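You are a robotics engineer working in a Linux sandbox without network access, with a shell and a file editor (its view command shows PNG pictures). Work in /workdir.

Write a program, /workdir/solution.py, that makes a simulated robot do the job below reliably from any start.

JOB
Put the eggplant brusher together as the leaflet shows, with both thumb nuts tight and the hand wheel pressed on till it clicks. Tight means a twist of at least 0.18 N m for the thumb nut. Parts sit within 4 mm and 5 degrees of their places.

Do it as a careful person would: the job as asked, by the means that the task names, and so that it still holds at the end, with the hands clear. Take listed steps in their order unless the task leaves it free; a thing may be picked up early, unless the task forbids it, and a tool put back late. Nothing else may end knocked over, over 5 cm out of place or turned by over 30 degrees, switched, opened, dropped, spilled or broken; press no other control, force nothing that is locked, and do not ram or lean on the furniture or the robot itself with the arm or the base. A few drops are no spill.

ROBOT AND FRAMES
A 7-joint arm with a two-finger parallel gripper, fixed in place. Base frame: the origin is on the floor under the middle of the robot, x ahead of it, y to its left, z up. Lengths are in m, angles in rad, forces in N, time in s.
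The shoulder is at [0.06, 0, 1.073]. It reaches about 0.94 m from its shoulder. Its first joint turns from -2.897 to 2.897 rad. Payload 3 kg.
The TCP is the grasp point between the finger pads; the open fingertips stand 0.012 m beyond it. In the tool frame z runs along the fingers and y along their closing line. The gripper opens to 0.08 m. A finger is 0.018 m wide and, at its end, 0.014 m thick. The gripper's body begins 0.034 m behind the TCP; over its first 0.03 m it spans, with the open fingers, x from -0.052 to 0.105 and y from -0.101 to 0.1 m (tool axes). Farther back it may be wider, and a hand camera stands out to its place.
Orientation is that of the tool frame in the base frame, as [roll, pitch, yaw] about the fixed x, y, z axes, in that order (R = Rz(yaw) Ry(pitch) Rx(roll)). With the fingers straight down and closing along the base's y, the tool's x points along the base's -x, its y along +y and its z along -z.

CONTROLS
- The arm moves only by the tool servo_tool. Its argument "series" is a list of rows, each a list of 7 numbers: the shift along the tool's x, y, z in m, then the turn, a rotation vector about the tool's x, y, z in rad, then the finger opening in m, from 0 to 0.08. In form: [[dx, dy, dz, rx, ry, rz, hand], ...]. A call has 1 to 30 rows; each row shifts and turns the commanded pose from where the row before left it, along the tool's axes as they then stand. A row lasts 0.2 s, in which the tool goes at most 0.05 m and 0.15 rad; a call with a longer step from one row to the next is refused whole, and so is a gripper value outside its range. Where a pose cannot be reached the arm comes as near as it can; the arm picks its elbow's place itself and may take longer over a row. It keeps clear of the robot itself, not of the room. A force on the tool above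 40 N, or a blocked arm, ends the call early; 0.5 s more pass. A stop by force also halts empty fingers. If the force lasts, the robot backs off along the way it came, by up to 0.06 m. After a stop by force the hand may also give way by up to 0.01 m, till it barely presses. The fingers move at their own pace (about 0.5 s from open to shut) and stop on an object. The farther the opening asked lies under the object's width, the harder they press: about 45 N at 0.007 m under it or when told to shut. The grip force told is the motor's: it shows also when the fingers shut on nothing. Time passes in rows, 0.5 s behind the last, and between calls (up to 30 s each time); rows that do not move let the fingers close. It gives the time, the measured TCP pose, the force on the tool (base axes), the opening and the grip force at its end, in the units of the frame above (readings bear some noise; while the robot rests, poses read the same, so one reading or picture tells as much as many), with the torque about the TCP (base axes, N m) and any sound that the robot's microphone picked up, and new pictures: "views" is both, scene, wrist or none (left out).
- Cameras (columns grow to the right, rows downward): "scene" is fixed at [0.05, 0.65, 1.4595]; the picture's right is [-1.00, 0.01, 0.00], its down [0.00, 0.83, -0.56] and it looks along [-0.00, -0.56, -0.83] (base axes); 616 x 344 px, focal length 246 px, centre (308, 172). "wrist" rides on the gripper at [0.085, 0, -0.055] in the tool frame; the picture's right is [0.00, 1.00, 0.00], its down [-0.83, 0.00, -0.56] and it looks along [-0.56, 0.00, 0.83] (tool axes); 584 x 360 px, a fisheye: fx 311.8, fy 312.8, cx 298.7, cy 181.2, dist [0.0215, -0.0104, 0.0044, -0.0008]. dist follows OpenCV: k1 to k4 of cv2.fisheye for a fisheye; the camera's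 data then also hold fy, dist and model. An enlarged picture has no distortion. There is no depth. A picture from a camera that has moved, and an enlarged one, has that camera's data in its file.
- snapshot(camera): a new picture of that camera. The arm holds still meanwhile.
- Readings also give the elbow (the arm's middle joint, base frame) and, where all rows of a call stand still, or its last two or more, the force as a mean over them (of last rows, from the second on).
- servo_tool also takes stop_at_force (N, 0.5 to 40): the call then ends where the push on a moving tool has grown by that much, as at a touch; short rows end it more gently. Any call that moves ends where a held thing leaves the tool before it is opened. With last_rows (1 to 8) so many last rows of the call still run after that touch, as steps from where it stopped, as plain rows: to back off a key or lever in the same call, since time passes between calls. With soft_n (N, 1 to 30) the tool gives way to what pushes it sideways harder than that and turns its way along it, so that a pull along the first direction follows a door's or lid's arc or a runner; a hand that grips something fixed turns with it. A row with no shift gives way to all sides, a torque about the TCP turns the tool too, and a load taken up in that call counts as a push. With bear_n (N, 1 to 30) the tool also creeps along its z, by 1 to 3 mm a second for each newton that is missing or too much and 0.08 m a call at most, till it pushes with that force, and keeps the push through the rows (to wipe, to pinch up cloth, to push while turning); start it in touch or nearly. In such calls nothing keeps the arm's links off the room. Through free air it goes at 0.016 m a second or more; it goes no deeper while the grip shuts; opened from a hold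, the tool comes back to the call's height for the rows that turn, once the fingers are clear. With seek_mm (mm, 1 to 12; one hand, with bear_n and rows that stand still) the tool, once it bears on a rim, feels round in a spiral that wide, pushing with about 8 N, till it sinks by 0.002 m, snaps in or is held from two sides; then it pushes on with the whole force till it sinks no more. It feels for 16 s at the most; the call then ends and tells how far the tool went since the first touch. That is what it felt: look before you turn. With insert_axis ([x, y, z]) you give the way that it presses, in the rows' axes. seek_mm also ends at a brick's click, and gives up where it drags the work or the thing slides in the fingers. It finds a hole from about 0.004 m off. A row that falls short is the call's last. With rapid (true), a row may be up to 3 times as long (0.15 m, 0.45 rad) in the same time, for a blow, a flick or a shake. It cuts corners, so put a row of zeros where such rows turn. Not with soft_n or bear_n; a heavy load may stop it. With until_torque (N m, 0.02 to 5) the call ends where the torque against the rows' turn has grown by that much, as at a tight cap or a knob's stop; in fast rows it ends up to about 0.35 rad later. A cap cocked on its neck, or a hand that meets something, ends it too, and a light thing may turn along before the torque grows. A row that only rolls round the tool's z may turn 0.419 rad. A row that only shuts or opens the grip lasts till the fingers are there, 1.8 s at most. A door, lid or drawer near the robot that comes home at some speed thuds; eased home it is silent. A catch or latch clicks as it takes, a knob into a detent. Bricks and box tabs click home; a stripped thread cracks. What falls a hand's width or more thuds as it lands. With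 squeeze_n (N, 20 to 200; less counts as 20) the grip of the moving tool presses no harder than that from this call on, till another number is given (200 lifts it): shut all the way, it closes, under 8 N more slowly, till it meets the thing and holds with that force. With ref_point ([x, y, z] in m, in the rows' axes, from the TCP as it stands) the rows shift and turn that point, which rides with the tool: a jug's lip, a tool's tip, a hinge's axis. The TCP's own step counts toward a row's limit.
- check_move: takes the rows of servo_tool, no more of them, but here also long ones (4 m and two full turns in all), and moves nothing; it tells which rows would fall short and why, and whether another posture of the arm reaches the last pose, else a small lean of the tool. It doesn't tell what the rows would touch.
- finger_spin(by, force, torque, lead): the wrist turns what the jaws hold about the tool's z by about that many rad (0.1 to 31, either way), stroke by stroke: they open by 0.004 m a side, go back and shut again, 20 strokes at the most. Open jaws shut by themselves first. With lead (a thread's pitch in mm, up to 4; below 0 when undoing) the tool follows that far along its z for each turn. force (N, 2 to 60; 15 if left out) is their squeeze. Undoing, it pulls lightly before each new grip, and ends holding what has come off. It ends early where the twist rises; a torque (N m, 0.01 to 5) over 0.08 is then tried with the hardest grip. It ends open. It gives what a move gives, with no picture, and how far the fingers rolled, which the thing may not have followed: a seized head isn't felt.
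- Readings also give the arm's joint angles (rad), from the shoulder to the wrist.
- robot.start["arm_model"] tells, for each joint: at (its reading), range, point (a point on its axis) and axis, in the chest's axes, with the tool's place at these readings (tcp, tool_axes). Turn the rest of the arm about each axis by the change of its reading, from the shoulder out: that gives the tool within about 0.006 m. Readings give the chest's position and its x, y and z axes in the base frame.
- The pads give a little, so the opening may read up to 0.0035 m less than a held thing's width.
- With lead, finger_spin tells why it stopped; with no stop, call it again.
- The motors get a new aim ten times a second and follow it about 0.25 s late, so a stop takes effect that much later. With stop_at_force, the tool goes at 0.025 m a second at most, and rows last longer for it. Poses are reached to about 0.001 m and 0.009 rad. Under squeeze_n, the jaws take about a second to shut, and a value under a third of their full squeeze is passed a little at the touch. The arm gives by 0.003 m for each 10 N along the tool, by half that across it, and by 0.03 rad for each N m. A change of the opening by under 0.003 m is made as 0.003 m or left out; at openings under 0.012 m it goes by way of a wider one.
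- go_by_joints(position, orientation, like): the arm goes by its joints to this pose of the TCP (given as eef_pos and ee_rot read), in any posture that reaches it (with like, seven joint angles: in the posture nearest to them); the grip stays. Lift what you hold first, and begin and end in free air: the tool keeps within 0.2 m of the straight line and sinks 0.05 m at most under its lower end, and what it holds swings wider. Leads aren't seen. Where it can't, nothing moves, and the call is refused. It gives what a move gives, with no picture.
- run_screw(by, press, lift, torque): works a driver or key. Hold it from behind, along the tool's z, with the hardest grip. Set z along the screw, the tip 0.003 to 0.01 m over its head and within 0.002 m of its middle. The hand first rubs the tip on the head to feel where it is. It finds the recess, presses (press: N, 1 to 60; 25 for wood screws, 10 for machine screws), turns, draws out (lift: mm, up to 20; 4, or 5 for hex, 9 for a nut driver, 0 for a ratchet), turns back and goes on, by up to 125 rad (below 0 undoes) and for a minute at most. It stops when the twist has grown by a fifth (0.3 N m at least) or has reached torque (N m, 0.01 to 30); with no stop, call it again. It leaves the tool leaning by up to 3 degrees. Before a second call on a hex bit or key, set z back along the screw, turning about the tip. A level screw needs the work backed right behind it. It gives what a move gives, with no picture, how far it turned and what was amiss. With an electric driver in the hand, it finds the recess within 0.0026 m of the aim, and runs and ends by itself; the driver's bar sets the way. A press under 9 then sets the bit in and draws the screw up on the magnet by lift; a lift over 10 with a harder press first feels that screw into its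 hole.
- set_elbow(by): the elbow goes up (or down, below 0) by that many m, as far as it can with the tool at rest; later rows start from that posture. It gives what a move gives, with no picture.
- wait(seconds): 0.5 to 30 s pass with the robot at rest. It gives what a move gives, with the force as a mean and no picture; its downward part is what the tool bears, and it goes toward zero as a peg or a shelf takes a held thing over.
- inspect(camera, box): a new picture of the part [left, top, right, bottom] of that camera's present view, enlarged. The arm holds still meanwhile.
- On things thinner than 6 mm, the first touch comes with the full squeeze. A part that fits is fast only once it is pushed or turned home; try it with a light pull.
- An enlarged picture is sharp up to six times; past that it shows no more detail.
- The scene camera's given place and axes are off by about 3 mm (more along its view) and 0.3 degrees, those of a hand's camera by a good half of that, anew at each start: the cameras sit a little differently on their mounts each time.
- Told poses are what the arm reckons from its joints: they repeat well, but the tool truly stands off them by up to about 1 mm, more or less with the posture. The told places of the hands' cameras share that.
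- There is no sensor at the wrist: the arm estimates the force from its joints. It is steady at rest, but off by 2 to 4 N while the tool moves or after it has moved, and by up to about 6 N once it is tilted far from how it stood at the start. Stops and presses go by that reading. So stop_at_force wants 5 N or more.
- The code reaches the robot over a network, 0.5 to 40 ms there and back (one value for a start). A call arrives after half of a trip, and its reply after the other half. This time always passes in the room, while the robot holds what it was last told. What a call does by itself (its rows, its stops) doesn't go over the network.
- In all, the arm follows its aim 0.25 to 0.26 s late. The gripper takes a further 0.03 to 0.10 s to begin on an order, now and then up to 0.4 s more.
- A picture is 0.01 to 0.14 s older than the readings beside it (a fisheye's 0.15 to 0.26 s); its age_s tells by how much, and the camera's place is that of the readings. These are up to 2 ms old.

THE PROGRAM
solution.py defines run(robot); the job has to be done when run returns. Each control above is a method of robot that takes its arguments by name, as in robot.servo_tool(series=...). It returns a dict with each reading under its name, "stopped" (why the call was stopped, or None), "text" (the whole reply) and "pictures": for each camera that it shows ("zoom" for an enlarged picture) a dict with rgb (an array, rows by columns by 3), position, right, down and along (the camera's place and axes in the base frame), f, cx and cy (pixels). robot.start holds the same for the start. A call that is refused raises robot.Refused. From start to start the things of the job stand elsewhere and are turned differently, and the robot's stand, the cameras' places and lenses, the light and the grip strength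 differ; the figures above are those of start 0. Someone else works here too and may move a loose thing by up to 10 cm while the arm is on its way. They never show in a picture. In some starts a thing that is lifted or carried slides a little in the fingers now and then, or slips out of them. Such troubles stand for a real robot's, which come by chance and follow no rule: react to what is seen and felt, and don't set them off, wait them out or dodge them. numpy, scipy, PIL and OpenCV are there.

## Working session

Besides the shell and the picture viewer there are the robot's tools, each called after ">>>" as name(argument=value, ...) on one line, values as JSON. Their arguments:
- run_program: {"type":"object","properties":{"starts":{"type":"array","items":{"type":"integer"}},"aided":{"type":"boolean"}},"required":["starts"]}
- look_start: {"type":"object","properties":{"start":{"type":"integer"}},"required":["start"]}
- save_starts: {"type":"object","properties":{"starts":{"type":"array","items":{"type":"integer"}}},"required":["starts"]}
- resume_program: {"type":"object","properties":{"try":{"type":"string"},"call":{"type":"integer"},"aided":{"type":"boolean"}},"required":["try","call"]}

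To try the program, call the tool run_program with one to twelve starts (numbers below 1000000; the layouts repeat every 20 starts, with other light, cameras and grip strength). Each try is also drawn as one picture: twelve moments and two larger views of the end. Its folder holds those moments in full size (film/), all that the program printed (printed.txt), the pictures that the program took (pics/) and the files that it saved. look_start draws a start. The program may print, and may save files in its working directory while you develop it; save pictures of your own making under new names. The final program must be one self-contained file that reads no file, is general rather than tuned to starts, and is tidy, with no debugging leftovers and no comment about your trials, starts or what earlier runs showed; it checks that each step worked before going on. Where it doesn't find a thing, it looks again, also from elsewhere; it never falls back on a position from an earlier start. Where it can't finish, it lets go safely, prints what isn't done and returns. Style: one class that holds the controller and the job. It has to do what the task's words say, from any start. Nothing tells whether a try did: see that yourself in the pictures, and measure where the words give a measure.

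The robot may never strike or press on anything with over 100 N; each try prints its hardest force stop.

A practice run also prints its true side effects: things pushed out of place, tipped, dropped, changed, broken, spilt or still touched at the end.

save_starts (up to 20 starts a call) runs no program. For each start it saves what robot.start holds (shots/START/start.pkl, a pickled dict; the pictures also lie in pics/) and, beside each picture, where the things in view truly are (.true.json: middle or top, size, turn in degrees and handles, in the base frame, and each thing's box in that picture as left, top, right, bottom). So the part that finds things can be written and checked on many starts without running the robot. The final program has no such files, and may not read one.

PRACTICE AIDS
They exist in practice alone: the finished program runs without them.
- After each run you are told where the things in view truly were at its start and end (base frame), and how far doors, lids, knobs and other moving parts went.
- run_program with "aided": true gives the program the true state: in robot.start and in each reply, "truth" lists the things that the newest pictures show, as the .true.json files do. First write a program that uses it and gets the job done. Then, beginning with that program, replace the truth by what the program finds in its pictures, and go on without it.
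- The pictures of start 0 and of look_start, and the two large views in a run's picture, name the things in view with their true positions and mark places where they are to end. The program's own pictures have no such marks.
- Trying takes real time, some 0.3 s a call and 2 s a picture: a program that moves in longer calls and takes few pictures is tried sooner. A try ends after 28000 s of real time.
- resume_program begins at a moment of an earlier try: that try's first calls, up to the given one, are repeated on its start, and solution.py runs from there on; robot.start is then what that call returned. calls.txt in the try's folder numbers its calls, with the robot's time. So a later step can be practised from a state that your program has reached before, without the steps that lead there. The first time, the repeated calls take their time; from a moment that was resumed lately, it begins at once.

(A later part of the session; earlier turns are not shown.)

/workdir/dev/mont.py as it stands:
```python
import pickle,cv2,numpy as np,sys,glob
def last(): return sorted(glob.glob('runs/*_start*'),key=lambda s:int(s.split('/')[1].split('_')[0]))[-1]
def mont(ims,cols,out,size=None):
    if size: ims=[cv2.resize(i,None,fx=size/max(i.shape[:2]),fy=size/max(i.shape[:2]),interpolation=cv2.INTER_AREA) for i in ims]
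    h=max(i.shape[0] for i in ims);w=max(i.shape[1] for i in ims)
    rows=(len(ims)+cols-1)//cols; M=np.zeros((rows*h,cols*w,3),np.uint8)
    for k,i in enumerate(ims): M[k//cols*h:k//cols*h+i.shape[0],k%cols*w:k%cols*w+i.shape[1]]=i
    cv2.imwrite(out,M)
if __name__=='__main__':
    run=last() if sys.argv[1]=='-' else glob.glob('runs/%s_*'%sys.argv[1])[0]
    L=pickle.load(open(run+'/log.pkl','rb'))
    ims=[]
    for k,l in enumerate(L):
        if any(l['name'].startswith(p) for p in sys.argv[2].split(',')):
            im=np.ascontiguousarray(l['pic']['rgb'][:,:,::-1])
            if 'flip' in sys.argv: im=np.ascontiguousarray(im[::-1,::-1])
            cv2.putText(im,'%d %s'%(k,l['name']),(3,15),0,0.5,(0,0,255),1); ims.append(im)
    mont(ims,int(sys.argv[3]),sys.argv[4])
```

```bash
cd /workdir; sed -n 850,1240p dev/d_job.py
```

```text
        self.creep(backed(thing.T @ first))
        self.creep(thing.T @ first)
        self.set_opening(0)
        if onward:
            self.follow(thing.T @ onward, step=0.005)
            thing.T = self.tool @ inv(plan.grip)
        if not max(plan.width - 0.0045, 0.0007) < self.state["finger_gap"] < plan.width + 0.003:
            self.set_opening(plan.width + plan.margin)
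            raise Setback(f"the fingers missed the {thing.name}")

    def take_hold(self, thing, plan):
        """Grips a part and notes how it looks between the fingers, so that a slide will show."""
        self.grasp(thing, plan)
        miss = apply(inv(self.tool), (thing.T @ plan.grip)[:3, 3]) * (1, 0, 1)
        T = shifted(inv(plan.grip), miss)
        self.held = thing
        self.hold = Bag(T=T, seen=T, origin=thing.T, gap=self.state["finger_gap"], width=plan.width, tries=0)
        if self.screened(thing, self.tool[None])[0]:
            return
        if self.check_hold(-0.05) < 0.3:
            self.let_go(plan.margin)
            raise Setback(f"the {thing.name} is not between the fingers as it should be")
        if norm(apply(self.hold.T, thing.kind.middle) - apply(T, thing.kind.middle)) < 0.004:
            self.hold.T = T

    def pick(self, thing, plan):
        self.take_hold(thing, plan)
        if not self.glide(shifted(self.aim, 0.03 * UP), step=0.005, stop_at_force=15):
            self.let_go(plan.margin)
            raise Setback(f"the {thing.name} does not come free")

    def still_there(self, thing):
        view = self.picture(apply(thing.T, thing.kind.middle), thing.kind.size / 2 + 0.02)
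        fit = self.remeasure(thing, [view], (1, 1, 0.3, 0.2, 0.2, 0.7))
        if fit.denied or norm(fit.T[:3, 3] - thing.T[:3, 3]) > 0.003:
            raise Setback(f"the {thing.name} has been moved")
        return fit.T

    def check_hold(self, doubt=0.05):
        """Sees how the held thing has moved in the fingers; gives the share of its edges that bear that out."""
        kind, hold = self.held.kind, self.hold
        view = self.picture(apply(self.tool @ hold.T, kind.middle), kind.size / 2 + 0.015)
        around = [(t.kind.blocks, t.T) for t in self.others()]
        T, share = follow_hold(view, kind, self.tool @ hold.seen, self.tool, around, doubt)
        hold.T, hold.seen = inv(self.tool) @ T @ inv(hold.seen) @ hold.T, inv(self.tool) @ T
        return share

    def sight_frame(self, views):
        """Measures the frame anew, and searches round its place if it fits poorly there; tells whether it was seen."""
        if self.held:
            for view in views:
                load = view.told @ inv(self.camera) @ self.hold.T
                view.near = gather([(view.near, np.eye(4)), (self.held.kind.blocks, load)])
        fit = self.remeasure(self.frame, views, STANDING)
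        if fit.quality < 0.6:
            find = detect(views, self.frame.kind, self.beside(self.frame), self.bench, LEVEL, guess=self.frame.T,
                          like=self.station)
            if find and find.quality > fit.quality + 0.15:
                self.frame.T = pose(find.T[:3, 3] * (1, 1, 0) + self.bench * UP, levelled(self.frame.kind, find.T)[:3, :3])
                fit = self.remeasure(self.frame, views, STANDING)
        if fit.quality > 0.35:
            self.frame.T = fit.T
        return fit.quality > 0.35

    def let_go(self, margin):
        self.held.T, self.held = self.tool @ self.hold.T, None
        self.set_opening(self.hold.width + margin)
        self.move(backed(self.aim), step=0.005)
        self.rise()

    def set_down(self, plan):
        """Lowers the held thing onto the bench till it touches; after a setback from higher up."""
        self.carry(shifted(plan.goal, 0.025 * min(self.tries, 2) * UP) @ inv(self.hold.T))
        self.check_hold()
        put = plan.goal @ inv(self.hold.T)
        if self.glide(shifted(put, 0.008 * UP), step=0.005, stop_at_force=9):
            self.glide(shifted(put, -0.003 * UP), step=0.002, stop_at_force=6)
        self.let_go(plan.release)

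    def fetch(self, thing, plan):
        """Takes up a part for its seat; one that is already part of the way in is only gripped."""
        if any(self.started(thing.T, seat) for seat in SEATS if seat.kind is thing.kind):
            self.take_hold(thing, plan)
        else:
            self.pick(thing, plan)

    def pry(self, thing, plan):
        thing.trail.append(apply(thing.T, thing.kind.middle))
        self.pick(thing, plan)

    def lay_aside(self, thing, plan):
        thing.trail.append(apply(thing.T, thing.kind.middle))
        self.pick(thing, plan)
        self.set_down(plan)

    def drag(self, thing, plan):
        thing.trail.append(apply(thing.T, thing.kind.middle))
        self.set_opening(0)
        self.travel(shifted(plan.touch, 0.06 * UP))
        self.still_there(thing)
        self.creep(shifted(plan.touch, 0.006 * UP))
        if not self.glide(shifted(plan.touch, -0.006 * UP), step=0.001, stop_at_force=5):
            self.glide(shifted(self.aim, -0.002 * UP))
            self.glide(shifted(self.aim, plan.way), step=0.005, stop_at_force=15)
        thing.T = shifted(thing.T, (self.tool - plan.touch)[:3, 3] * (1, 1, 0))
        self.move(backed(self.aim), step=0.005)
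        self.rise()

    def shift_frame(self, _, plan):
        """Draws the frame over the bench by a wall; the arm gives under the pull, so it aims a little beyond."""
        self.grasp(self.frame, plan)
        start, goal = self.aim, plan.move @ self.aim
        self.glide(blend(start, goal, 1 + 0.004 / norm((goal - start)[:3, 3])), step=0.003)
        self.glide(self.tool)
        self.frame.T = self.station = plan.move @ self.frame.T
        self.set_opening(plan.width + plan.margin)
        self.move(backed(self.aim), step=0.005)
        self.locate(self.frame)

    def tool_at(self, seat, home, out):
        """The tool's pose with the held thing so far out of its seat."""
        return self.frame.T @ shifted(home, -out * seat.way) @ inv(self.hold.T)

    def shortfall(self, seat, home):
        return (home[:3, 3] - (inv(self.frame.T) @ self.tool @ self.hold.T)[:3, 3]) @ seat.way

    def present(self, seat, home):
        """Brings the held thing just before its seat, in line with it."""
        out = seat.depth + 0.008
        self.carry(self.tool_at(seat, home, out))
        before = self.frame.T
        if not self.sight_frame([self.picture(apply(before, home[:3, 3] * (0.7, 0.5, 0) + 0.06 * UP), 0.12)]):
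            if not self.sight_frame(self.look(apply(before, self.frame.kind.corners), 0.24, 0.42, 61, 2,
                                              but=self.carried(self.frame))):
                self.frame.T = None
                raise Setback("the frame is not where it was")
            self.carry(self.tool_at(seat, home, out))
        if norm((self.frame.T - before)[:3, 3]) > 0.008:
            raise Setback("the frame has been moved")
        self.check_hold()
        self.creep(pose(self.tool_at(seat, home, out)[:3, 3] * (1, 1, 0) + self.aim[2, 3] * UP,
                        self.tool_at(seat, home, out)[:3, :3]))
        self.creep(self.tool_at(seat, home, out))
        self.check_hold()
        self.creep(self.tool_at(seat, home, out - 0.004))

    def slot_in(self, seat, home):
        """Slides the held guard down its two slots; caught at one end, it swings in the fingers and is tried again."""
        seen = inv(self.hold.T) @ self.hold.seen
        for x, y in ((0, 0), (1.6, 0), (-1.6, 0), (0, 1.5), (0, -1.5), (3.2, 0), (-3.2, 0)):
            line = home @ drawn(x - np.clip(seen[0, 3] / MM, -1, 1), y, 0)
            for out in (seat.depth + 0.003, seat.depth - 0.009, -0.003):
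                before = self.hold.T
                self.glide(self.tool_at(seat, line, out), step=0.002, stop_at_force=6)
                if out < seat.depth:
                    self.check_hold()
                    if (self.shortfall(seat, home) > max(out, 0) + seat.slack
                            or attitude_gap(seat.kind, before, self.hold.T) > 2.5):
                        break
            else:
                return
            self.draw_back(seat, home)
            if not self.held:
                break
        raise Setback(f"the {seat.name} does not go into its slots")

    def insert(self, seat, home):
        """Feeds the held thing in; where it catches it feels for the way, and failing that draws back."""
        self.glide(self.tool_at(seat, home, -0.003), step=0.002, stop_at_force=7)
        if self.shortfall(seat, home) > seat.slack:
            axis = self.aim[:3, :3].T @ self.frame.T[:3, :3] @ seat.way
            self.call("servo_tool", series=[[0, 0, 0, 0, 0, 0, 0]] * 3, bear_n=9, seek_mm=3, insert_axis=axis.tolist())
            self.aim = self.tool
            self.glide(shifted(self.aim, self.aim[:3, :3] @ axis * (self.shortfall(seat, home) + 0.003)),
                       step=0.002, stop_at_force=7)
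        if self.shortfall(seat, home) > seat.slack:
            self.draw_back(seat, home)
            raise Setback(f"the {seat.name} does not go in")

    def draw_back(self, seat, home):
        out = seat.depth + 0.008 - self.shortfall(seat, home)
        if not self.glide(shifted(self.aim, self.frame.T[:3, :3] @ seat.way * -out), step=0.003, stop_at_force=12):
            self.let_go(0.006)

    def tighten(self, seat):
        """Spins the held nut down its stud till it is tight."""
        nut, self.held = self.held, None
        nut.T = self.tool @ self.hold.T
        for _ in range(7):
            tight = "rose to the torque" in str(self.call("finger_spin", by=31, lead=PITCH, torque=TWIST))
            self.aim, self.opening = self.tool, self.state["finger_gap"]
            if self.arm["range"][6][1] - self.state["joint angles"][6] < 0.15:
                self.glide(self.aim @ pose(R=angles(z=-90)))
            if tight:
                break
        self.move(backed(self.aim), step=0.005)
        if not tight:
            raise Setback(f"the {seat.name} does not come tight")

    def press_on(self, seat, home):
        """Pushes the held wheel along its shaft, bit by bit, till it clicks."""
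        way = self.frame.T[:3, :3] @ seat.way
        for _ in range(30):
            if self.clicked or self.shortfall(seat, home) < -0.006 or -way @ self.state["force"] > 35:
                break
            self.glide(shifted(self.aim, 0.001 * way))
        if not self.clicked:
            self.draw_back(seat, home)
            raise Setback(f"the {seat.name} does not click")
        self.glide(pose(self.tool[:3, 3], self.aim[:3, :3]))

    def confirm(self, thing, seat, home):
        """Looks at a part that has been put in; if it sits in its place, it belongs to the frame from now on."""
        kind = thing.kind
        thing.T = self.frame.T @ home
        views = self.look_at(thing, least=0.1)
        self.sight_frame(views)
        thing.T = goal = self.frame.T @ home
        fit = self.remeasure(thing, views, (3, 3, 3, 3, 3, 3))
        thing.T, thing.dropped = fit.T, True
        if fit.score < FOUND - 0.1 or norm(apply(fit.T, kind.middle) - apply(goal, kind.middle)) > 0.003 \
                or attitude_gap(kind, fit.T, goal) > 4:
            raise Setback(f"the {seat.name} does not sit in its place")
        thing.seat, thing.home = seat, inv(self.frame.T) @ fit.T
        self.frame.kind = joined(self.frame.kind, kind, thing.home)

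    # ------------------------------------------------------------ the job

    def set_up(self):
        if self.station is None:
            wide = self.find_frame()
            self.calibrate()
            self.station, self.centre = self.frame.T, self.frame.T[:3, 3]
            self.chart(wide)
        kit = [t for t in self.things if t.name != "packet"]
        self.survey(kit)
        self.area = hull(np.vstack([apply(t.T, t.kind.corners) for t in kit]))

    def take(self, seat):
        """Grips a part for a seat; one that can't be taken so as to go in is first moved into the open."""
        loose = [t for t in self.things if t.kind is seat.kind and not t.seat]
        if self.frame.T is None or any(t.T is None for t in loose):
            self.survey(loose)
        for _ in range(10):
            thing = min(loose, key=lambda t: self.urgency(t, seat)) if len(loose) > 1 else loose[0]
            self.locate(thing)
            _, action, plan = self.next_move(thing, seat)
            if not plan:
                break
            action(thing, plan)
            if self.held:
                return
        raise Setback(f"the {thing.name} can't be brought to lie so that it can be taken")

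    def urgency(self, thing, seat):
        """Of two like parts the one that is in the way comes first, else the one that is easier to take."""
        if thing.T is None:
            return np.inf
        return self.next_move(thing, seat)[0] - 9000 * self.started(thing.T, seat) - 500 * thing.dropped

    def started(self, T, seat):
        """Whether a part at a pose is already in line with its seat and part of the way in."""
        local = inv(self.frame.T) @ T
        short = seat.poses[0][:3, 3] - local[:3, 3]
        return (norm(np.cross(short, seat.way)) < 0.002 and short @ seat.way < seat.depth - 0.003
                and min(attitude_gap(seat.kind, local, home) for home in seat.poses) < 4)

    def fit_part(self, seat):
        if self.held and (self.frame.T is None or self.hold.tries > 1 or not self.plan_seat(self.held, seat)):
            self.put_away(seat)
        if not self.held:
            self.take(seat)
        thing, plan = self.held, self.plan_seat(self.held, seat)
        if not plan:
            raise Setback(f"the {thing.name} does not sit well in the fingers")
        home = seat.poses[plan.index]
        self.hold.tries += 1
        self.clicked = False
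        if not self.started(self.tool @ self.hold.T, seat):
            self.present(seat, home)
        if thing is self.guard:
            self.slot_in(seat, home)
        else:
            self.insert(seat, home)
        if thing.name == "wheel":
            self.press_on(seat, home)
        if thing.name == "nut":
            self.tighten(seat)
        else:
            self.let_go(plan.release)
        self.confirm(thing, seat, home)

    def put_away(self, seat):
        """Frees the hand by putting back what it holds, or by laying it on the bench."""
        plan = self.plan(self.held, self.hold.origin[None], np.zeros(1), 0.02 * UP) or self.plan_aside(self.held, seat)
        if not plan:
            raise Setback(f"there is no room to lay the {self.held.name} down")
        self.set_down(plan)

    def recover(self):
        """Gets the hand back into free air."""
        self.aim = self.tool
        if self.held:
            self.glide(shifted(self.aim, 0.02 * UP), step=0.005, stop_at_force=15)
            self.check_hold()
        else:
            if self.raised(self.aim)[2, 3] > self.aim[2, 3] + 0.05:
                self.glide(backed(self.aim), step=0.005)
            self.rise()

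    def persist(self, step, *arguments):
        """Tries a step again and again; tells whether it worked."""
        for self.tries in range(TRIES):
            try:
                if self.tries:
                    self.recover()
                step(*arguments)
                return True
            except (Setback, self.robot.Refused) as setback:
                print(setback)
        return False

    def clear_away(self):
        """Lays down what may still be held, in the end just where it is, and lifts the hand clear."""
        if self.held and self.tries < TRIES - 2:
            self.put_away(next(seat for seat in SEATS if seat.kind is self.held.kind))
        elif self.held:
            self.glide(shifted(self.aim, (self.bench - self.aim[2, 3]) * UP), step=0.005, stop_at_force=6)
            self.let_go(0.008)
        self.aim = self.tool
        self.rise()

    def assemble(self):
        remaining = list(SEATS)
        if self.persist(self.set_up):
            while remaining and self.persist(self.fit_part, remaining[0]):
                print(f"The {remaining.pop(0).name} is in place.")
        self.persist(self.clear_away)
        print("Not done: " + ", ".join(seat.name for seat in remaining) if remaining else "The brusher is assembled.")


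def backed(T):
    """A tool pose drawn back along the fingers."""
    return shifted(T, -0.025 * T[:3, 2])


def fingertips_on(thing, leans):
    """Tool poses all round with the shut fingertips on top of a thing, leaning by pairs of angles."""
    top = np.r_[apply(thing.T, thing.kind.middle)[:2], apply(thing.T, thing.kind.corners)[:, 2].max()]
    poses = np.array([pose(top, angles(z=heading) @ angles(x=x, y=y) @ DOWN) @ drawn(8 * np.sign(y), 13 * np.sign(x), -13)
                      for x, y in leans for heading in range(0, 360, 10)])
    for _ in range(4):
        gaps = clearance(poses, blocks(fingers(0)), gather([(thing.kind.blocks, thing.T)]))
        poses = shifted(poses, np.minimum(MM - gaps, 0)[:, None] * UP)
    return poses


def askew(grips, roll):
    """Grips on the guard, rolled round its top edge till one pad meets that edge and the other fingertip the face;
    with the gaps between the fingers."""
    depth = 0.085 - grips[..., 2, 3] - 0.012 * grips[..., 2, 2] + 0.009 * np.abs(grips[..., 2, 0])
    gaps = (depth * abs(np.sin(np.radians(roll))) + 0.005) / np.cos(np.radians(roll))
    edge, across = drawn(0, 2.5 * np.sign(roll), 85), np.array([0, -np.sign(roll), 0])
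    return edge @ pose(R=angles(x=roll)) @ inv(edge) @ shifted(grips, (gaps[..., None] - 0.005) / 2 * across), gaps


def levelled(kind, T):
    """The pose turned about the thing's middle into the nearest of the ways in which it lies flat."""
    if kind.axis is None:
        up = max(np.r_[T[:3, :3].T, -T[:3, :3].T], key=lambda v: v[2])
    else:
        axis = T[:3, kind.axis]
        up = axis * np.sign(axis[2]) if abs(axis[2]) > 0.7 else unit(UP - axis * axis[2])
    R = turn(unit(np.cross(up, UP)) * np.arccos(min(up[2], 1))) @ T[:3, :3]
    return pose(apply(T, kind.middle) - R @ kind.middle, R)


def crowding(room, least):
    """The cost of passing things this closely."""
    return np.where(room > least, np.maximum(0.004 - room, 0) * 8000, np.inf)


def run(robot):
    Assembler(robot).assemble()
```

```bash
cd /workdir; cat dev/hook.py; cat dev/off.py; cat dev/show.py; cat dev/lg.sh
```

```text
# ======== development hook ========
import time as _time, pickle as _pickle, traceback as _tb, os as _os
_LOG=open('log.txt','w'); _N=[0]; _T0=_time.process_time(); _VIEWS=[]; _TRUTH={}
_NAME={'frame':'brusher frame','guard':'splash guard','wheel':'hand wheel','pan':'dirt pan','keeper':'bearing keeper','nut':'thumb nut','board':'fittings board','packet':'seed packet'}
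def _log(*a): _LOG.write(" ".join(map(str,a))+"\n"); _LOG.flush()
def _fmt(T): return '[%s | %s]'%(' '.join('%.1f'%v for v in T[:3,3]*1000),' '.join('%.1f'%v for v in np.degrees(turn_vector(T[:3,:3]))))
def _draw(view,items,tag):
    im=np.ascontiguousarray(view.rgb[:,:,::-1]).copy()
    for kind,T,col in items:
        for u in project(view,apply(T,kind.points[visible_edges(view,kind,T,[])])): cv2.circle(im,(int(u[0]*16),int(u[1]*16)),14,col,-1,cv2.LINE_AA,4)
    _N[0]+=1; cv2.putText(im,'%d %s'%(_N[0],tag),(3,15),0,0.55,(0,0,255),2); cv2.imwrite('d%03d_%s.jpg'%(_N[0],tag.replace(' ','_')),im)
def _err(t):
    c=apply(t.T,t.kind.middle); tr=[x for x in _TRUTH.get(_NAME.get(t.name,t.name),[])]
    if not tr: return ''
    x=min(tr,key=lambda x:norm(c-x['centre'])); return 'err %s'%np.round((c-x['centre'])*1000,1)
class _Robot:
    def __init__(s,r): s.r=r; s.start=r.start; s.Refused=r.Refused; s.n=0
    def __getattr__(s,name):
        def f(**k):
            s.n+=1
            try: rep=getattr(s.r,name)(**k)
            except s.r.Refused as e: _log('   #%d %s REFUSED %s'%(s.n,name,e)); raise
            if rep.get('truth'):
                d={}
                for t in rep['truth']:
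                    if 'size' in t: d.setdefault(t['name'],[]).append(t)
                _TRUTH.update(d)
            if rep.get('stopped') and 'as much as was asked' not in rep['stopped']: _log('   #%d %s STOP %s'%(s.n,name,rep['stopped']))
            extra=[l for l in rep.get('text','').split('\n') if l.split(':')[0] not in('clock','eef_pos','ee_rot','force','ft_torque','finger_gap','finger_force','joint angles','elbow','chest position','chest axes',"joints allow a turn about the tool's z of",'stops so far','mean force','') and not l.startswith('stopped')]
            if name=='finger_spin': extra+=['j %s z %.4f gap %.1f'%(np.round(rep['joint angles'],2),rep['eef_pos'][2],rep['finger_gap']*1000)]+[l for l in rep['text'].split('\n') if l.startswith('joints allow')]
            if extra and name not in('inspect','snapshot'): _log('   #%d %s: %s'%(s.n,name,' / '.join(extra)[:400]))
            return rep
        return f
_LAST=[]
def print(*a): _log('  P:',*a)
_oldso=Assembler.set_opening
def _so(s,o):
    n=s.robot.n; _oldso(s,o)
    if s.robot.n>n+1: _log('   #%d SLOW GRIP to %.1f: gap %.1f force %.0f'%(s.robot.n,o*1000,s.state['finger_gap']*1000,s.state['finger_force']))
Assembler.set_opening=_so
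def _wrap(name,after=None,before=None,quiet=False):
    old=getattr(Assembler,name)
    def new(self,*a,**k):
        t=_time.process_time(); n=self.robot.n; b=before(self,*a) if before else None
        if not quiet and name not in('plan_seat','plan_ledge','plan_pry','plan_aside','plan_drag','plan_pull'): _LAST[:]=[]
        try: r=old(self,*a,**k)
        except Setback as e:
            _log('%s #%d-%d SETBACK %s'%(name,n,self.robot.n,e))
            if after and name in('locate','survey','confirm','still_there'): after(self,None,b,*a)
            raise
        x=after(self,r,b,*a) if after else ''
        if x is not None: _log(('  ' if quiet else '')+'%s #%d-%d %.1fs'%(name,n,self.robot.n,_time.process_time()-t),x)
        return r
    setattr(Assembler,name,new)
def _drawall(s,t,tag):
    for v in _LAST: _draw(v,[(x.kind,x.T,(255,0,255) if x is t or t is None else (255,255,0)) for x in s.others() if x.name not in('leaflet','roller rest') and (t is None or x is t or not x.seat)],tag)
def _after_locate(s,r,b,t):
    _drawall(s,t,'loc '+t.name)
    return '%s tilt %.1f z %.1f %s d%d'%(t.name,np.degrees(np.arccos(min(t.T[2,2],1))),(t.T[2,3]-s.bench)*1000,_err(t),_N[0]) if t.T is not None else ''
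def _after_survey(s,r,b,*a):
    _drawall(s,None,'survey')
    return ' '.join('%s:%s'%(t.name[:3],'?' if t.T is None else '%.0f'%norm(np.array(_err(t)[5:-1].split() or [0],float))) for t in s.things if not t.seat)+' d%d'%_N[0]
def _after_plan(s,p,b,t,*a):
    if t is s.held and p: return None
    return t.name+(' none' if not p else ' cost %.0f lean %.0f/%.0f at %s margin %.1f/%.1f'%(p.cost,lean(t.T@p.grip),lean(p.goal@p.grip),np.round(p.grip[:3,3]*1000),p.margin*1000,p.release*1000))
_FITS=[]
_oldfit=fit_edges
def fit_edges(*a,**k):
    r=_oldfit(*a,**k); _FITS.append(r); del _FITS[:-12]; return r
def _after_hold(s,r,b,*a):
    P=s.tool; T=P@b; now=P@s.hold.seen; d=inv(P)@now@inv(T)@P
    _draw(_LAST[-1],[(s.held.kind,T,(0,255,0)),(s.held.kind,now,(255,0,255))],'hold '+s.held.name)
    return '%s gap %.1f %s q%.2f d%d'%('REF' if a else 'SLID' if norm(d[:3,3])>.0012 or norm(turn_vector(d[:3,:3]))>.03 else 'firm',s.state['finger_gap']*1000,_fmt(d),r,_N[0])
_FIT=[None]
def _after_rem(s,fit,b,t,views,spread):
    _FIT[0]=fit
    if fit.denied: return 'DENIED %s f%.2f q%.2f seen %.2f'%(t.name,fit.filled,fit.quality,fit.seen)
def _fs(): f=_FIT[0]; return 'q%.2f f%.2f seen %.2f d%d'%(f.quality,f.filled,f.seen,_N[0])
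def _after_frame(s,r,b,*a):
    _draw(_LAST[-1],[(s.frame.kind,s.frame.T,(255,0,255))],'frame'); return _fmt(inv(b)@s.frame.T)+_fs()
def _after_there(s,r,b,t):
    _draw(_LAST[-1],[(t.kind,_FIT[0].T,(255,0,255))],'there'); return _fmt(inv(t.T)@_FIT[0].T)+_fs()
def _after_confirm(s,r,b,t,seat,home):
    if s.frame.T is None: return ''
    _drawall(s,t,'confirm '+t.name); x='%s %s %s'%(seat.name,_fmt(inv(s.frame.T@home)@_FIT[0].T),_fs())
    if not t.seat: _log('   '+x)
    return x
for _n,_f in dict(find_frame=None,calibrate=lambda s,r,b:'bench %.4f mount %s %s'%(s.bench,_fmt(s.mount),_err(s.frame)),survey=_after_survey,locate=_after_locate,plan_seat=_after_plan,plan_aside=_after_plan,plan_pry=lambda s,q,b,*a:q and 'cost %.0f rise %.0f roll %.0f at %s lean %.0f span %.0f'%(q.cost,q.rise,q.roll,np.round(q.grip[:3,3]*1000),lean(q.T@q.path[0]),q.span*1000),plan_ledge=lambda s,r,b,*a:r and 'way %s lean %.0f'%(np.round(r.way*1000),lean(r.touch)),plan_drag=lambda s,r,b,*a:r and 'way %s lean %.0f cost %.0f'%(np.round(r.way*1000),lean(r.touch),r.cost),plan_pull=lambda s,r,b,*a:r and r.first and 'leeway %.1f at %s move %s'%(r.leeway*1000,np.round(r.first.grip[:3,3]*1000),_fmt(inv(s.frame.T)@r.first.move@s.frame.T)),shift_frame=lambda s,r,b,*a:_fmt(s.frame.T),pick=None,slot_in=lambda s,r,b,*a:'short %.1f'%(s.shortfall(*a)*1000),draw_back=None,insert=lambda s,r,b,*a:'short %.1f force %s'%(s.shortfall(*a)*1000,s.state['force']),set_down=None,drag=None,tighten=None,press_on=lambda s,r,b,*a:'short %.1f force %s heard %s'%(s.shortfall(*a)*1000,s.state['force'],s.state.get('heard')),confirm=_after_confirm,recover=None).items():
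    if hasattr(Assembler,_n): _wrap(_n,_f)
_wrap('check_hold',_after_hold,lambda s,*a:s.hold.seen,True); _wrap('sight_frame',_after_frame,lambda s,*a:s.frame.T,True); _wrap('still_there',_after_there,None,True); _wrap('remeasure',_after_rem,None,True)
_oldpic=Assembler.picture
def _pic(s,*a):
    v=_oldpic(s,*a)
    if v:
        _LAST.append(v)
        if KEEP: _VIEWS.append(dict(n=s.robot.n,T=v.T,told=v.told,f=v.f,centre=v.centre,rgb=v.rgb,near=v.near,tool=s.tool,gains=s.gains,held=s.held and (s.held.name,s.hold.T),things=[(t.name,t.T) for t in s.others()],load=[t.name for t in s.things if t.seat],outline=s.outline,bench=s.bench,truth=dict(_TRUTH)))
    return v
Assembler.picture=_pic
_oldfp=Assembler.fit_part
def _fp(s,seat):
    if KEEP and not s.held:
        d={k:getattr(s,k) for k in('mount','bench','outline','station','centre','area','gains','camera','arm','chest','shoulder','lens','aim','opening')}
        d['things']=[(t.T,t.seat and t.seat.name,t.home,t.dropped) for t in s.things]; d['leaflet']=s.leaflet.T; d['fixtures']=[f.T for f in s.fixtures]; d['n']=s.robot.n
        _pickle.dump(d,open('state_%d.pkl'%s.robot.n,'wb'))
    _log('--- %s try %d at #%d'%(seat.name,s.tries,s.robot.n))
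    if not any(t.seat is seat for t in s.things): return _oldfp(s,seat)
Assembler.fit_part=_fp
def _resume(robot,path):
    d=_pickle.load(open(path,'rb')); robot.start=dict(robot.start); robot.start.setdefault('arm_model',d['arm']); robot.start['pictures']={'wrist':d['lens']}; robot.start.setdefault('chest position',d['chest'])
    a=Assembler(robot); robot.n=d.pop('n')
    for t,(T,seat,home,dropped) in zip(a.things,d.pop('things')):
        t.T,t.home,t.dropped=T,home,dropped; t.seat=next((x for x in SEATS if x.name==seat),None)
        if t.seat: a.frame.kind=joined(a.frame.kind,t.kind,home)
    a.leaflet.T=d.pop('leaflet'); a.fixtures=[Bag(name='roller rest',kind=ROLLER_REST,T=T) for T in d.pop('fixtures')]
    a.area=hull(np.vstack([apply(t.T,t.kind.corners) for t in a.things[:-2] if t.T is not None])); d.setdefault('station',a.frame.T); d.setdefault('centre',d['station'][:3,3]); vars(a).update(d); a.set_up=lambda:None; return a
RESUME=None
def run(robot):
    a=_resume(_Robot(robot),RESUME) if RESUME else Assembler(_Robot(robot))
    try: a.assemble()
    except Exception: _log(_tb.format_exc()); __import__('builtins').print(_tb.format_exc()[-200:])
    finally:
        _log('calls',a.robot.n,'cpu %.0f'%(_time.process_time()-_T0))
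        if KEEP: _pickle.dump(_VIEWS,open('views.pkl','wb'))
KEEP=True
import pickle,glob,sys,os,time; sys.path.insert(0,'/workdir/dev')
exec(''.join(open('/workdir/dev/%s.py'%n).read() for n in('a_geometry','b_parts','c_vision','d_job')))
from mont import mont
def raw(run): return pickle.load(open(glob.glob('/workdir/runs/%s*'%run)[0]+'/views.pkl','rb'))
def view_of(d):
    t=d['told']; v=make_view(dict(rgb=d['rgb'],position=t[:3,3],right=t[:3,0],down=t[:3,1],along=t[:3,2],f=d['f'],cx=d['centre'][0]+.5,cy=d['centre'][1]+.5),d['gains'],inv(t)@d['T'],d['near']); v.d=d; return v
def views(run,lo=0,hi=1e9): return [view_of(d) for d in raw(run) if 'rgb' in d and lo<=d['n']<=hi]
def things(v,*but): return [Bag(name=n,kind=PARTS.get(n) or (LEAFLET if n=='leaflet' else ROLLER_REST),T=T,seat=None) for n,T in v.d['things'] if n not in but]
def fmt(T): return '[%s | %s]'%(' '.join('%.1f'%v for v in T[:3,3]*1000),' '.join('%.1f'%v for v in np.degrees(turn_vector(T[:3,:3]))))
def draw(view,items):
    im=np.ascontiguousarray(view.rgb[:,:,::-1]).copy()
    for kind,T,col in items:
        for u in project(view,apply(T,kind.points[visible_edges(view,kind,T,[])])): cv2.circle(im,(int(u[0]*16),int(u[1]*16)),12,col,-1,cv2.LINE_AA,4)
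    return im
def hsv(v): return cv2.cvtColor(cv2.GaussianBlur(v.rgb.astype(np.float32),(0,0),1.0)*v.d['gains'],cv2.COLOR_RGB2HSV)
def load(run,n):
    d=pickle.load(open(glob.glob('/workdir/runs/%s*'%run)[0]+'/state_%d.pkl'%n,'rb')); st=pickle.load(open('/workdir/shots/0/start.pkl','rb'))
    a=Assembler(Bag(start=st)); d.pop('n')
    for t,(T,seat,home,dropped) in zip(a.things,d.pop('things')):
        t.T,t.home,t.dropped=T,home,dropped; t.seat=next((x for x in SEATS if x.name==seat),None)
        if t.seat: a.frame.kind=joined(a.frame.kind,t.kind,home)
    a.leaflet.T=d.pop('leaflet'); a.fixtures=[Bag(name='roller rest',kind=ROLLER_REST,T=T) for T in d.pop('fixtures')]
    a.area=hull(np.vstack([apply(t.T,t.kind.corners) for t in a.things[:-2] if t.T is not None])); d.setdefault('station',a.frame.T); d.setdefault('centre',d['station'][:3,3]); vars(a).update(d)
    if apply(inv(a.board.T),a.centre)[1]<0: a.board.T=a.board.T@pose(R=angles(z=180))
    return a
def top(a,extra=(),size=400):
    im=np.full((size,size,3),255,np.uint8); C=inv(a.frame.T); s=size/0.7
    px=lambda p:np.int32((apply(C,p)[:,:2]*(1,-1)+(0,-.05))*s+size/2)
    cv2.polylines(im,[px(np.c_[a.outline,np.full(len(a.outline),a.bench)])],True,(255,0,0))
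    for b,T,col in [(t.kind.blocks,t.T,(0,0,0)) for t in a.others()]+list(extra):
        for c in block_corners(gather([(b,T)])): cv2.polylines(im,[cv2.convexHull(px(c))],True,col)
    return im
import sys,glob,cv2; sys.path.insert(0,'/workdir/dev')
from mont import mont
# show.py run(e.g. 013_start19) first last cols size [tag]
d=glob.glob('/workdir/runs/%s*'%sys.argv[1])[0]; sel=sys.argv[2]
fs=sorted(glob.glob(d+'/d[0-9]*.jpg')); num=lambda f:int(f.split('/')[-1][1:4])
if sel[0].isdigit():
    want=[]
    for p in sel.split(','):
        a,*b=p.split('-'); want+=range(int(a),int((b or [a])[0])+1)
    fs=[f for f in fs if num(f) in want]
else: fs=[f for f in fs if sel in f]
mont([cv2.imread(f) for f in fs],int(sys.argv[3]),'/workdir/v/a.png',int(sys.argv[4])); print(len(fs))
#!/bin/sh
# lg.sh run [extra grep -v pattern] [width]
for d in /workdir/runs/$1*; do echo "== $d"; grep -v "^  still_there #[0-9-]* [0-9]\|^  sight_frame #[0-9-]* [0-9]\|^find_frame\|^  P: The \|^pick #[0-9-]* [0-9]\|^recover\|s firm gap\|s REF gap.*q0.[5-9]\|^  P: \|^ *File \|^ *[~^]${2:+\\|$2}" $d/log.txt | sed 's/ [0-9.]*s / /; s/  */ /g' | cut -c1-${3:-200}; done
```

```bash
cd /workdir; grep -n "" runs/047_start315/log.txt | sed -n '/#25[0-9]/,$p' | cut -c1-230 | head -120
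```

```text
83:plan_seat #253-253 0.4s nut cost 29 lean 8/0 at [ 0.  0. 19.] margin 12.0/8.0
84:  still_there #256-258 0.1s [0.2 0.3 -0.0 | -0.0 0.0 0.0]q0.53 f0.81 seen 0.98 d59
85:  check_hold #261-263 0.3s REF gap 24.7 [0.1 1.0 0.6 | 0.3 -4.0 -0.0] q1.00 d60
86:pick #253-264 0.4s 
87:   #265 servo_tool STOP stopped in row 20: the held thing left the tool; the commanded pose is now the measured one
88:  P: the nut slipped out of the fingers
89:recover #265-267 0.0s 
90:--- right thumb nut try 1 at #267
91:survey #267-277 3.6s fra:3 gua:3 boa:8 whe:4 nut:3 nut:151 pac:4 pac:131 d63
92:plan_seat #277-277 0.2s nut cost 30 lean 4/0 at [ 0.  0. 19.] margin 12.0/8.0
93:plan_seat #277-277 0.0s nut none
94:plan_aside #277-277 5.7s nut none
95:plan_pull #277-277 2.4s leeway 11.8 at [ 87. -59.  70.] move [-40.0 39.1 0.2 | 0.0 -0.0 6.6]
96:locate #277-284 2.9s nut tilt 0.0 z 8.0 err [-0.9 -1.   0.5] d65
97:plan_seat #284-284 0.2s nut cost 37 lean 0/0 at [ 0.  0. 19.] margin 12.0/8.0
98:  still_there #287-289 0.1s [0.0 0.0 0.0 | -0.0 0.0 -0.0]q0.00 f0.00 seen 0.00 d66
99:pick #284-293 SETBACK the fingers missed the nut
100:  P: the fingers missed the nut
101:recover #293-295 0.0s 
102:--- right thumb nut try 2 at #295
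103:plan_seat #295-295 0.2s nut cost 37 lean 0/0 at [ 0.  0. 19.] margin 12.0/8.0
104:plan_seat #295-295 0.0s nut none
105:plan_aside #295-295 6.2s nut none
106:plan_pull #295-295 2.3s leeway 11.8 at [ 87. -59.  70.] move [-40.0 39.1 0.2 | 0.0 -0.0 6.6]
107:locate #295-302 SETBACK the nut is not where it was
108:  P: the nut is not where it was
109:recover #302-302 0.0s 
110:--- right thumb nut try 3 at #302
111:survey #302-318 10.5s fra:2 gua:3 boa:8 whe:2 nut:81 nut:152 pac:3 pac:130 d73
112:plan_seat #318-318 0.1s nut none
113:plan_aside #318-318 10.1s nut none
114:plan_drag #318-318 2.3s way [-53. -38.   0.] lean 25 cost -3
115:plan_seat #318-318 0.0s nut none
116:plan_aside #318-318 6.2s nut none
117:plan_pull #318-318 2.3s leeway 11.4 at [ 87. -59.  70.] move [-40.0 39.1 0.2 | 0.0 -0.0 6.7]
118:locate #318-325 5.4s nut tilt 180.0 z 16.0 err [143.2  48.6  -7.5] d75
119:plan_seat #325-325 0.0s nut none
120:plan_seat #325-325 0.0s nut none
121:plan_aside #325-325 5.9s nut cost 416 lean 45/45 at [-6. -3. -1.] margin 8.0/8.0
122:  still_there #328-330 0.1s [1.0 1.8 -0.0 | 0.0 -0.0 -0.0]q0.91 f0.92 seen 0.79 d76
123:pick #325-334 0.2s 
124:  check_hold #335-337 0.3s SLID gap 24.5 [-4.0 0.8 1.7 | 0.5 -0.3 0.5] q0.88 d77
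125:set_down #334-341 0.5s 
126:plan_seat #341-341 0.1s nut none
127:plan_aside #341-341 9.6s nut none
128:plan_drag #341-341 2.2s way [-53. -38.   0.] lean 25 cost -3
129:plan_seat #341-341 0.0s nut none
130:plan_seat #341-341 0.0s nut none
131:plan_aside #341-341 2.9s nut cost 212 lean 60/30 at [-5.  0.  7.] margin 12.0/8.0
132:  remeasure #348-348 0.0s DENIED board f0.19 q0.08 seen 0.61
133:locate #341-348 SETBACK the nut is not where it was
134:  P: the nut is not where it was
135:recover #348-348 0.0s 
136:--- right thumb nut try 4 at #348
137:  remeasure #358-358 0.3s DENIED frame f-0.70 q0.17 seen 2.48
138:  remeasure #358-358 0.1s DENIED guard f-0.73 q0.42 seen 0.69
139:  remeasure #358-358 0.0s DENIED nut f-0.56 q0.28 seen 2.00
140:survey #348-358 11.5s fra:2 gua:3 boa:8 whe:2 nut:2 nut:142 pac:5 pac:3 d82
141:plan_seat #358-358 0.1s nut none
142:plan_seat #358-358 0.6s nut cost 0 lean 0/0 at [ 0.  0. 16.] margin 12.0/8.0
143:plan_aside #358-358 1.4s nut cost 43 lean 10/8 at [-1. -1. 19.] margin 12.0/8.0
144:plan_seat #358-358 0.2s nut none
145:plan_aside #358-358 7.8s nut none
146:plan_drag #358-358 1.4s way [-23.  26.   0.] lean 0 cost -35
147:locate #358-365 2.9s nut tilt 0.0 z 8.0 err [-1.2 -0.6  0.5] d84
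148:plan_seat #365-365 0.1s nut none
149:plan_aside #365-365 8.9s nut none
150:plan_drag #365-365 2.4s way [-73. -33.   0.] lean 25 cost -35
151:still_there #368-370 SETBACK the nut has been moved
152:drag #365-370 SETBACK the nut has been moved
153:  P: the nut has been moved
154:recover #370-372 0.0s 
155:--- right thumb nut try 5 at #372
156:plan_seat #372-372 0.1s nut none
157:plan_aside #372-372 10.6s nut none
158:plan_drag #372-372 2.7s way [-73. -33.   0.] lean 25 cost -35
159:plan_seat #372-372 0.2s nut none
160:plan_aside #372-372 7.4s nut none
161:plan_drag #372-372 1.5s way [-23.  26.   0.] lean 0 cost -35
162:locate #372-379 5.6s nut tilt 14.4 z 32.2 err [147.3   8.3  32.5] d87
163:plan_seat #379-379 0.2s nut none
164:plan_seat #379-379 0.7s nut cost 0 lean 0/0 at [ 0.  0. 16.] margin 12.0/8.0
165:plan_aside #379-379 2.9s nut cost 129 lean 57/45 at [-6.  1. 16.] margin 8.0/8.0
166:  still_there #382-384 0.1s [-0.7 -0.5 0.2 | 0.0 -0.0 -0.0]q0.45 f0.32 seen 0.88 d88
167:pick #379-385 SETBACK the hand was stopped on its way
168:  P: the hand was stopped on its way
169:  P: Not done: right thumb nut, left thumb nut, hand wheel, splash guard
170:calls 386 cpu 238
```

```bash
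cd /workdir; python3 dev/show.py 047_start315 59-76 6 330; ls runs/047_start315 runs/047_start315/film | head -40 | tr '\n' ' '
```

```text
18
runs/047_start315: calls.txt d001_survey.jpg d002_survey.jpg d003_survey.jpg d004_loc_pan.jpg d005_loc_pan.jpg d006_there.jpg d007_hold_pan.jpg d008_frame.jpg d009_hold_pan.jpg d010_hold_pan.jpg d011_frame.jpg d012_confirm_pan.jpg d013_confirm_pan.jpg d014_loc_drive_brush.jpg d015_loc_drive_brush.jpg d016_there.jpg d017_hold_drive_brush.jpg d018_frame.jpg d019_hold_drive_brush.jpg d020_hold_drive_brush.jpg d021_frame.jpg d022_confirm_drive_brush.jpg d023_confirm_drive_brush.jpg d024_loc_short_brush.jpg d025_loc_short_brush.jpg d026_there.jpg d027_hold_short_brush.jpg d028_frame.jpg d029_hold_short_brush.jpg d030_hold_short_brush.jpg d031_frame.jpg d032_confirm_short_brush.jpg d033_confirm_short_brush.jpg d034_loc_keeper.jpg d035_loc_keeper.jpg d036_there.jpg d037_hold_keeper.jpg d038_frame.jpg 
```

View /workdir/v/a.png

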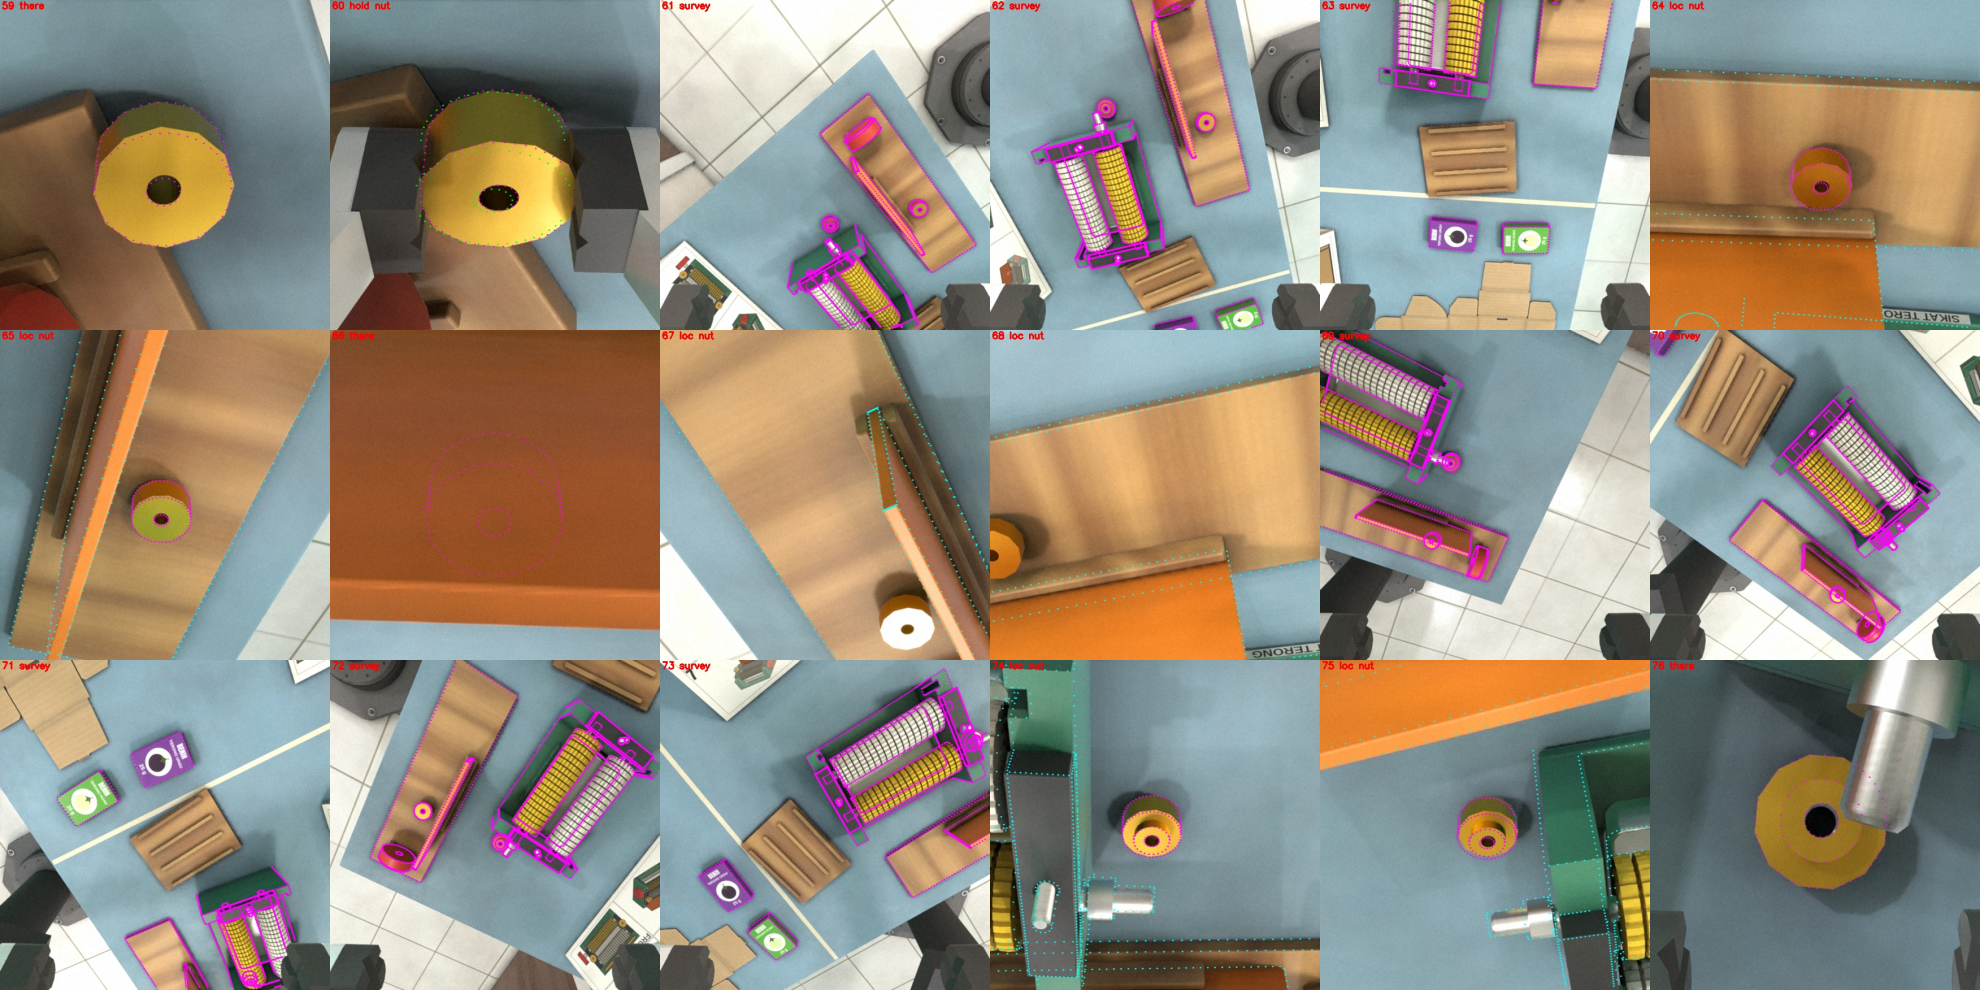

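```bash
cd /workdir; python3 dev/show.py 047_start315 77-88 6 330; sed -n '325,352p' runs/047_start315/calls.txt | cut -c1-170; ls runs/047_start315/pics | tail -22 | tr '\n' ' '; ls runs/047_start315/film
```

```text
12
325 599.8 s inspect
326 611.9 s servo_tool
327 614.2 s go_by_joints
328 615.4 s servo_tool
329 616.4 s wait
330 616.4 s inspect
331 618.8 s servo_tool
332 620.4 s servo_tool
333 621.5 s servo_tool
334 623.4 s servo_tool
335 628.7 s servo_tool
336 629.7 s wait
337 629.7 s inspect
338 631.2 s servo_tool
339 632.3 s servo_tool
340 633.8 s servo_tool
341 634.8 s servo_tool
342 653.2 s servo_tool
343 657.2 s go_by_joints
344 658.3 s wait
345 658.3 s inspect
346 662.3 s go_by_joints
347 663.3 s wait
348 663.3 s inspect
349 668.3 s servo_tool
350 671.2 s go_by_joints
351 672.2 s wait
352 672.2 s inspect
389_zoom.json 389_zoom.png 392_zoom.json 392_zoom.png 396_zoom.json 396_zoom.png 399_zoom.json 399_zoom.png 402_zoom.json 402_zoom.png 407_zoom.json 407_zoom.png 410_zoom.json 410_zoom.png 415_zoom.json 415_zoom.png 422_zoom.json 422_zoom.png 425_zoom.json 425_zoom.png 430_zoom.json 430_zoom.png 00_0s.png
01_32s.png
02_71s.png
03_102s.png
04_137s.png
05_172s.png
06_227s.png
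07_285s.png
08_357s.png
09_446s.png
10_621s.png
11_794s.png
```

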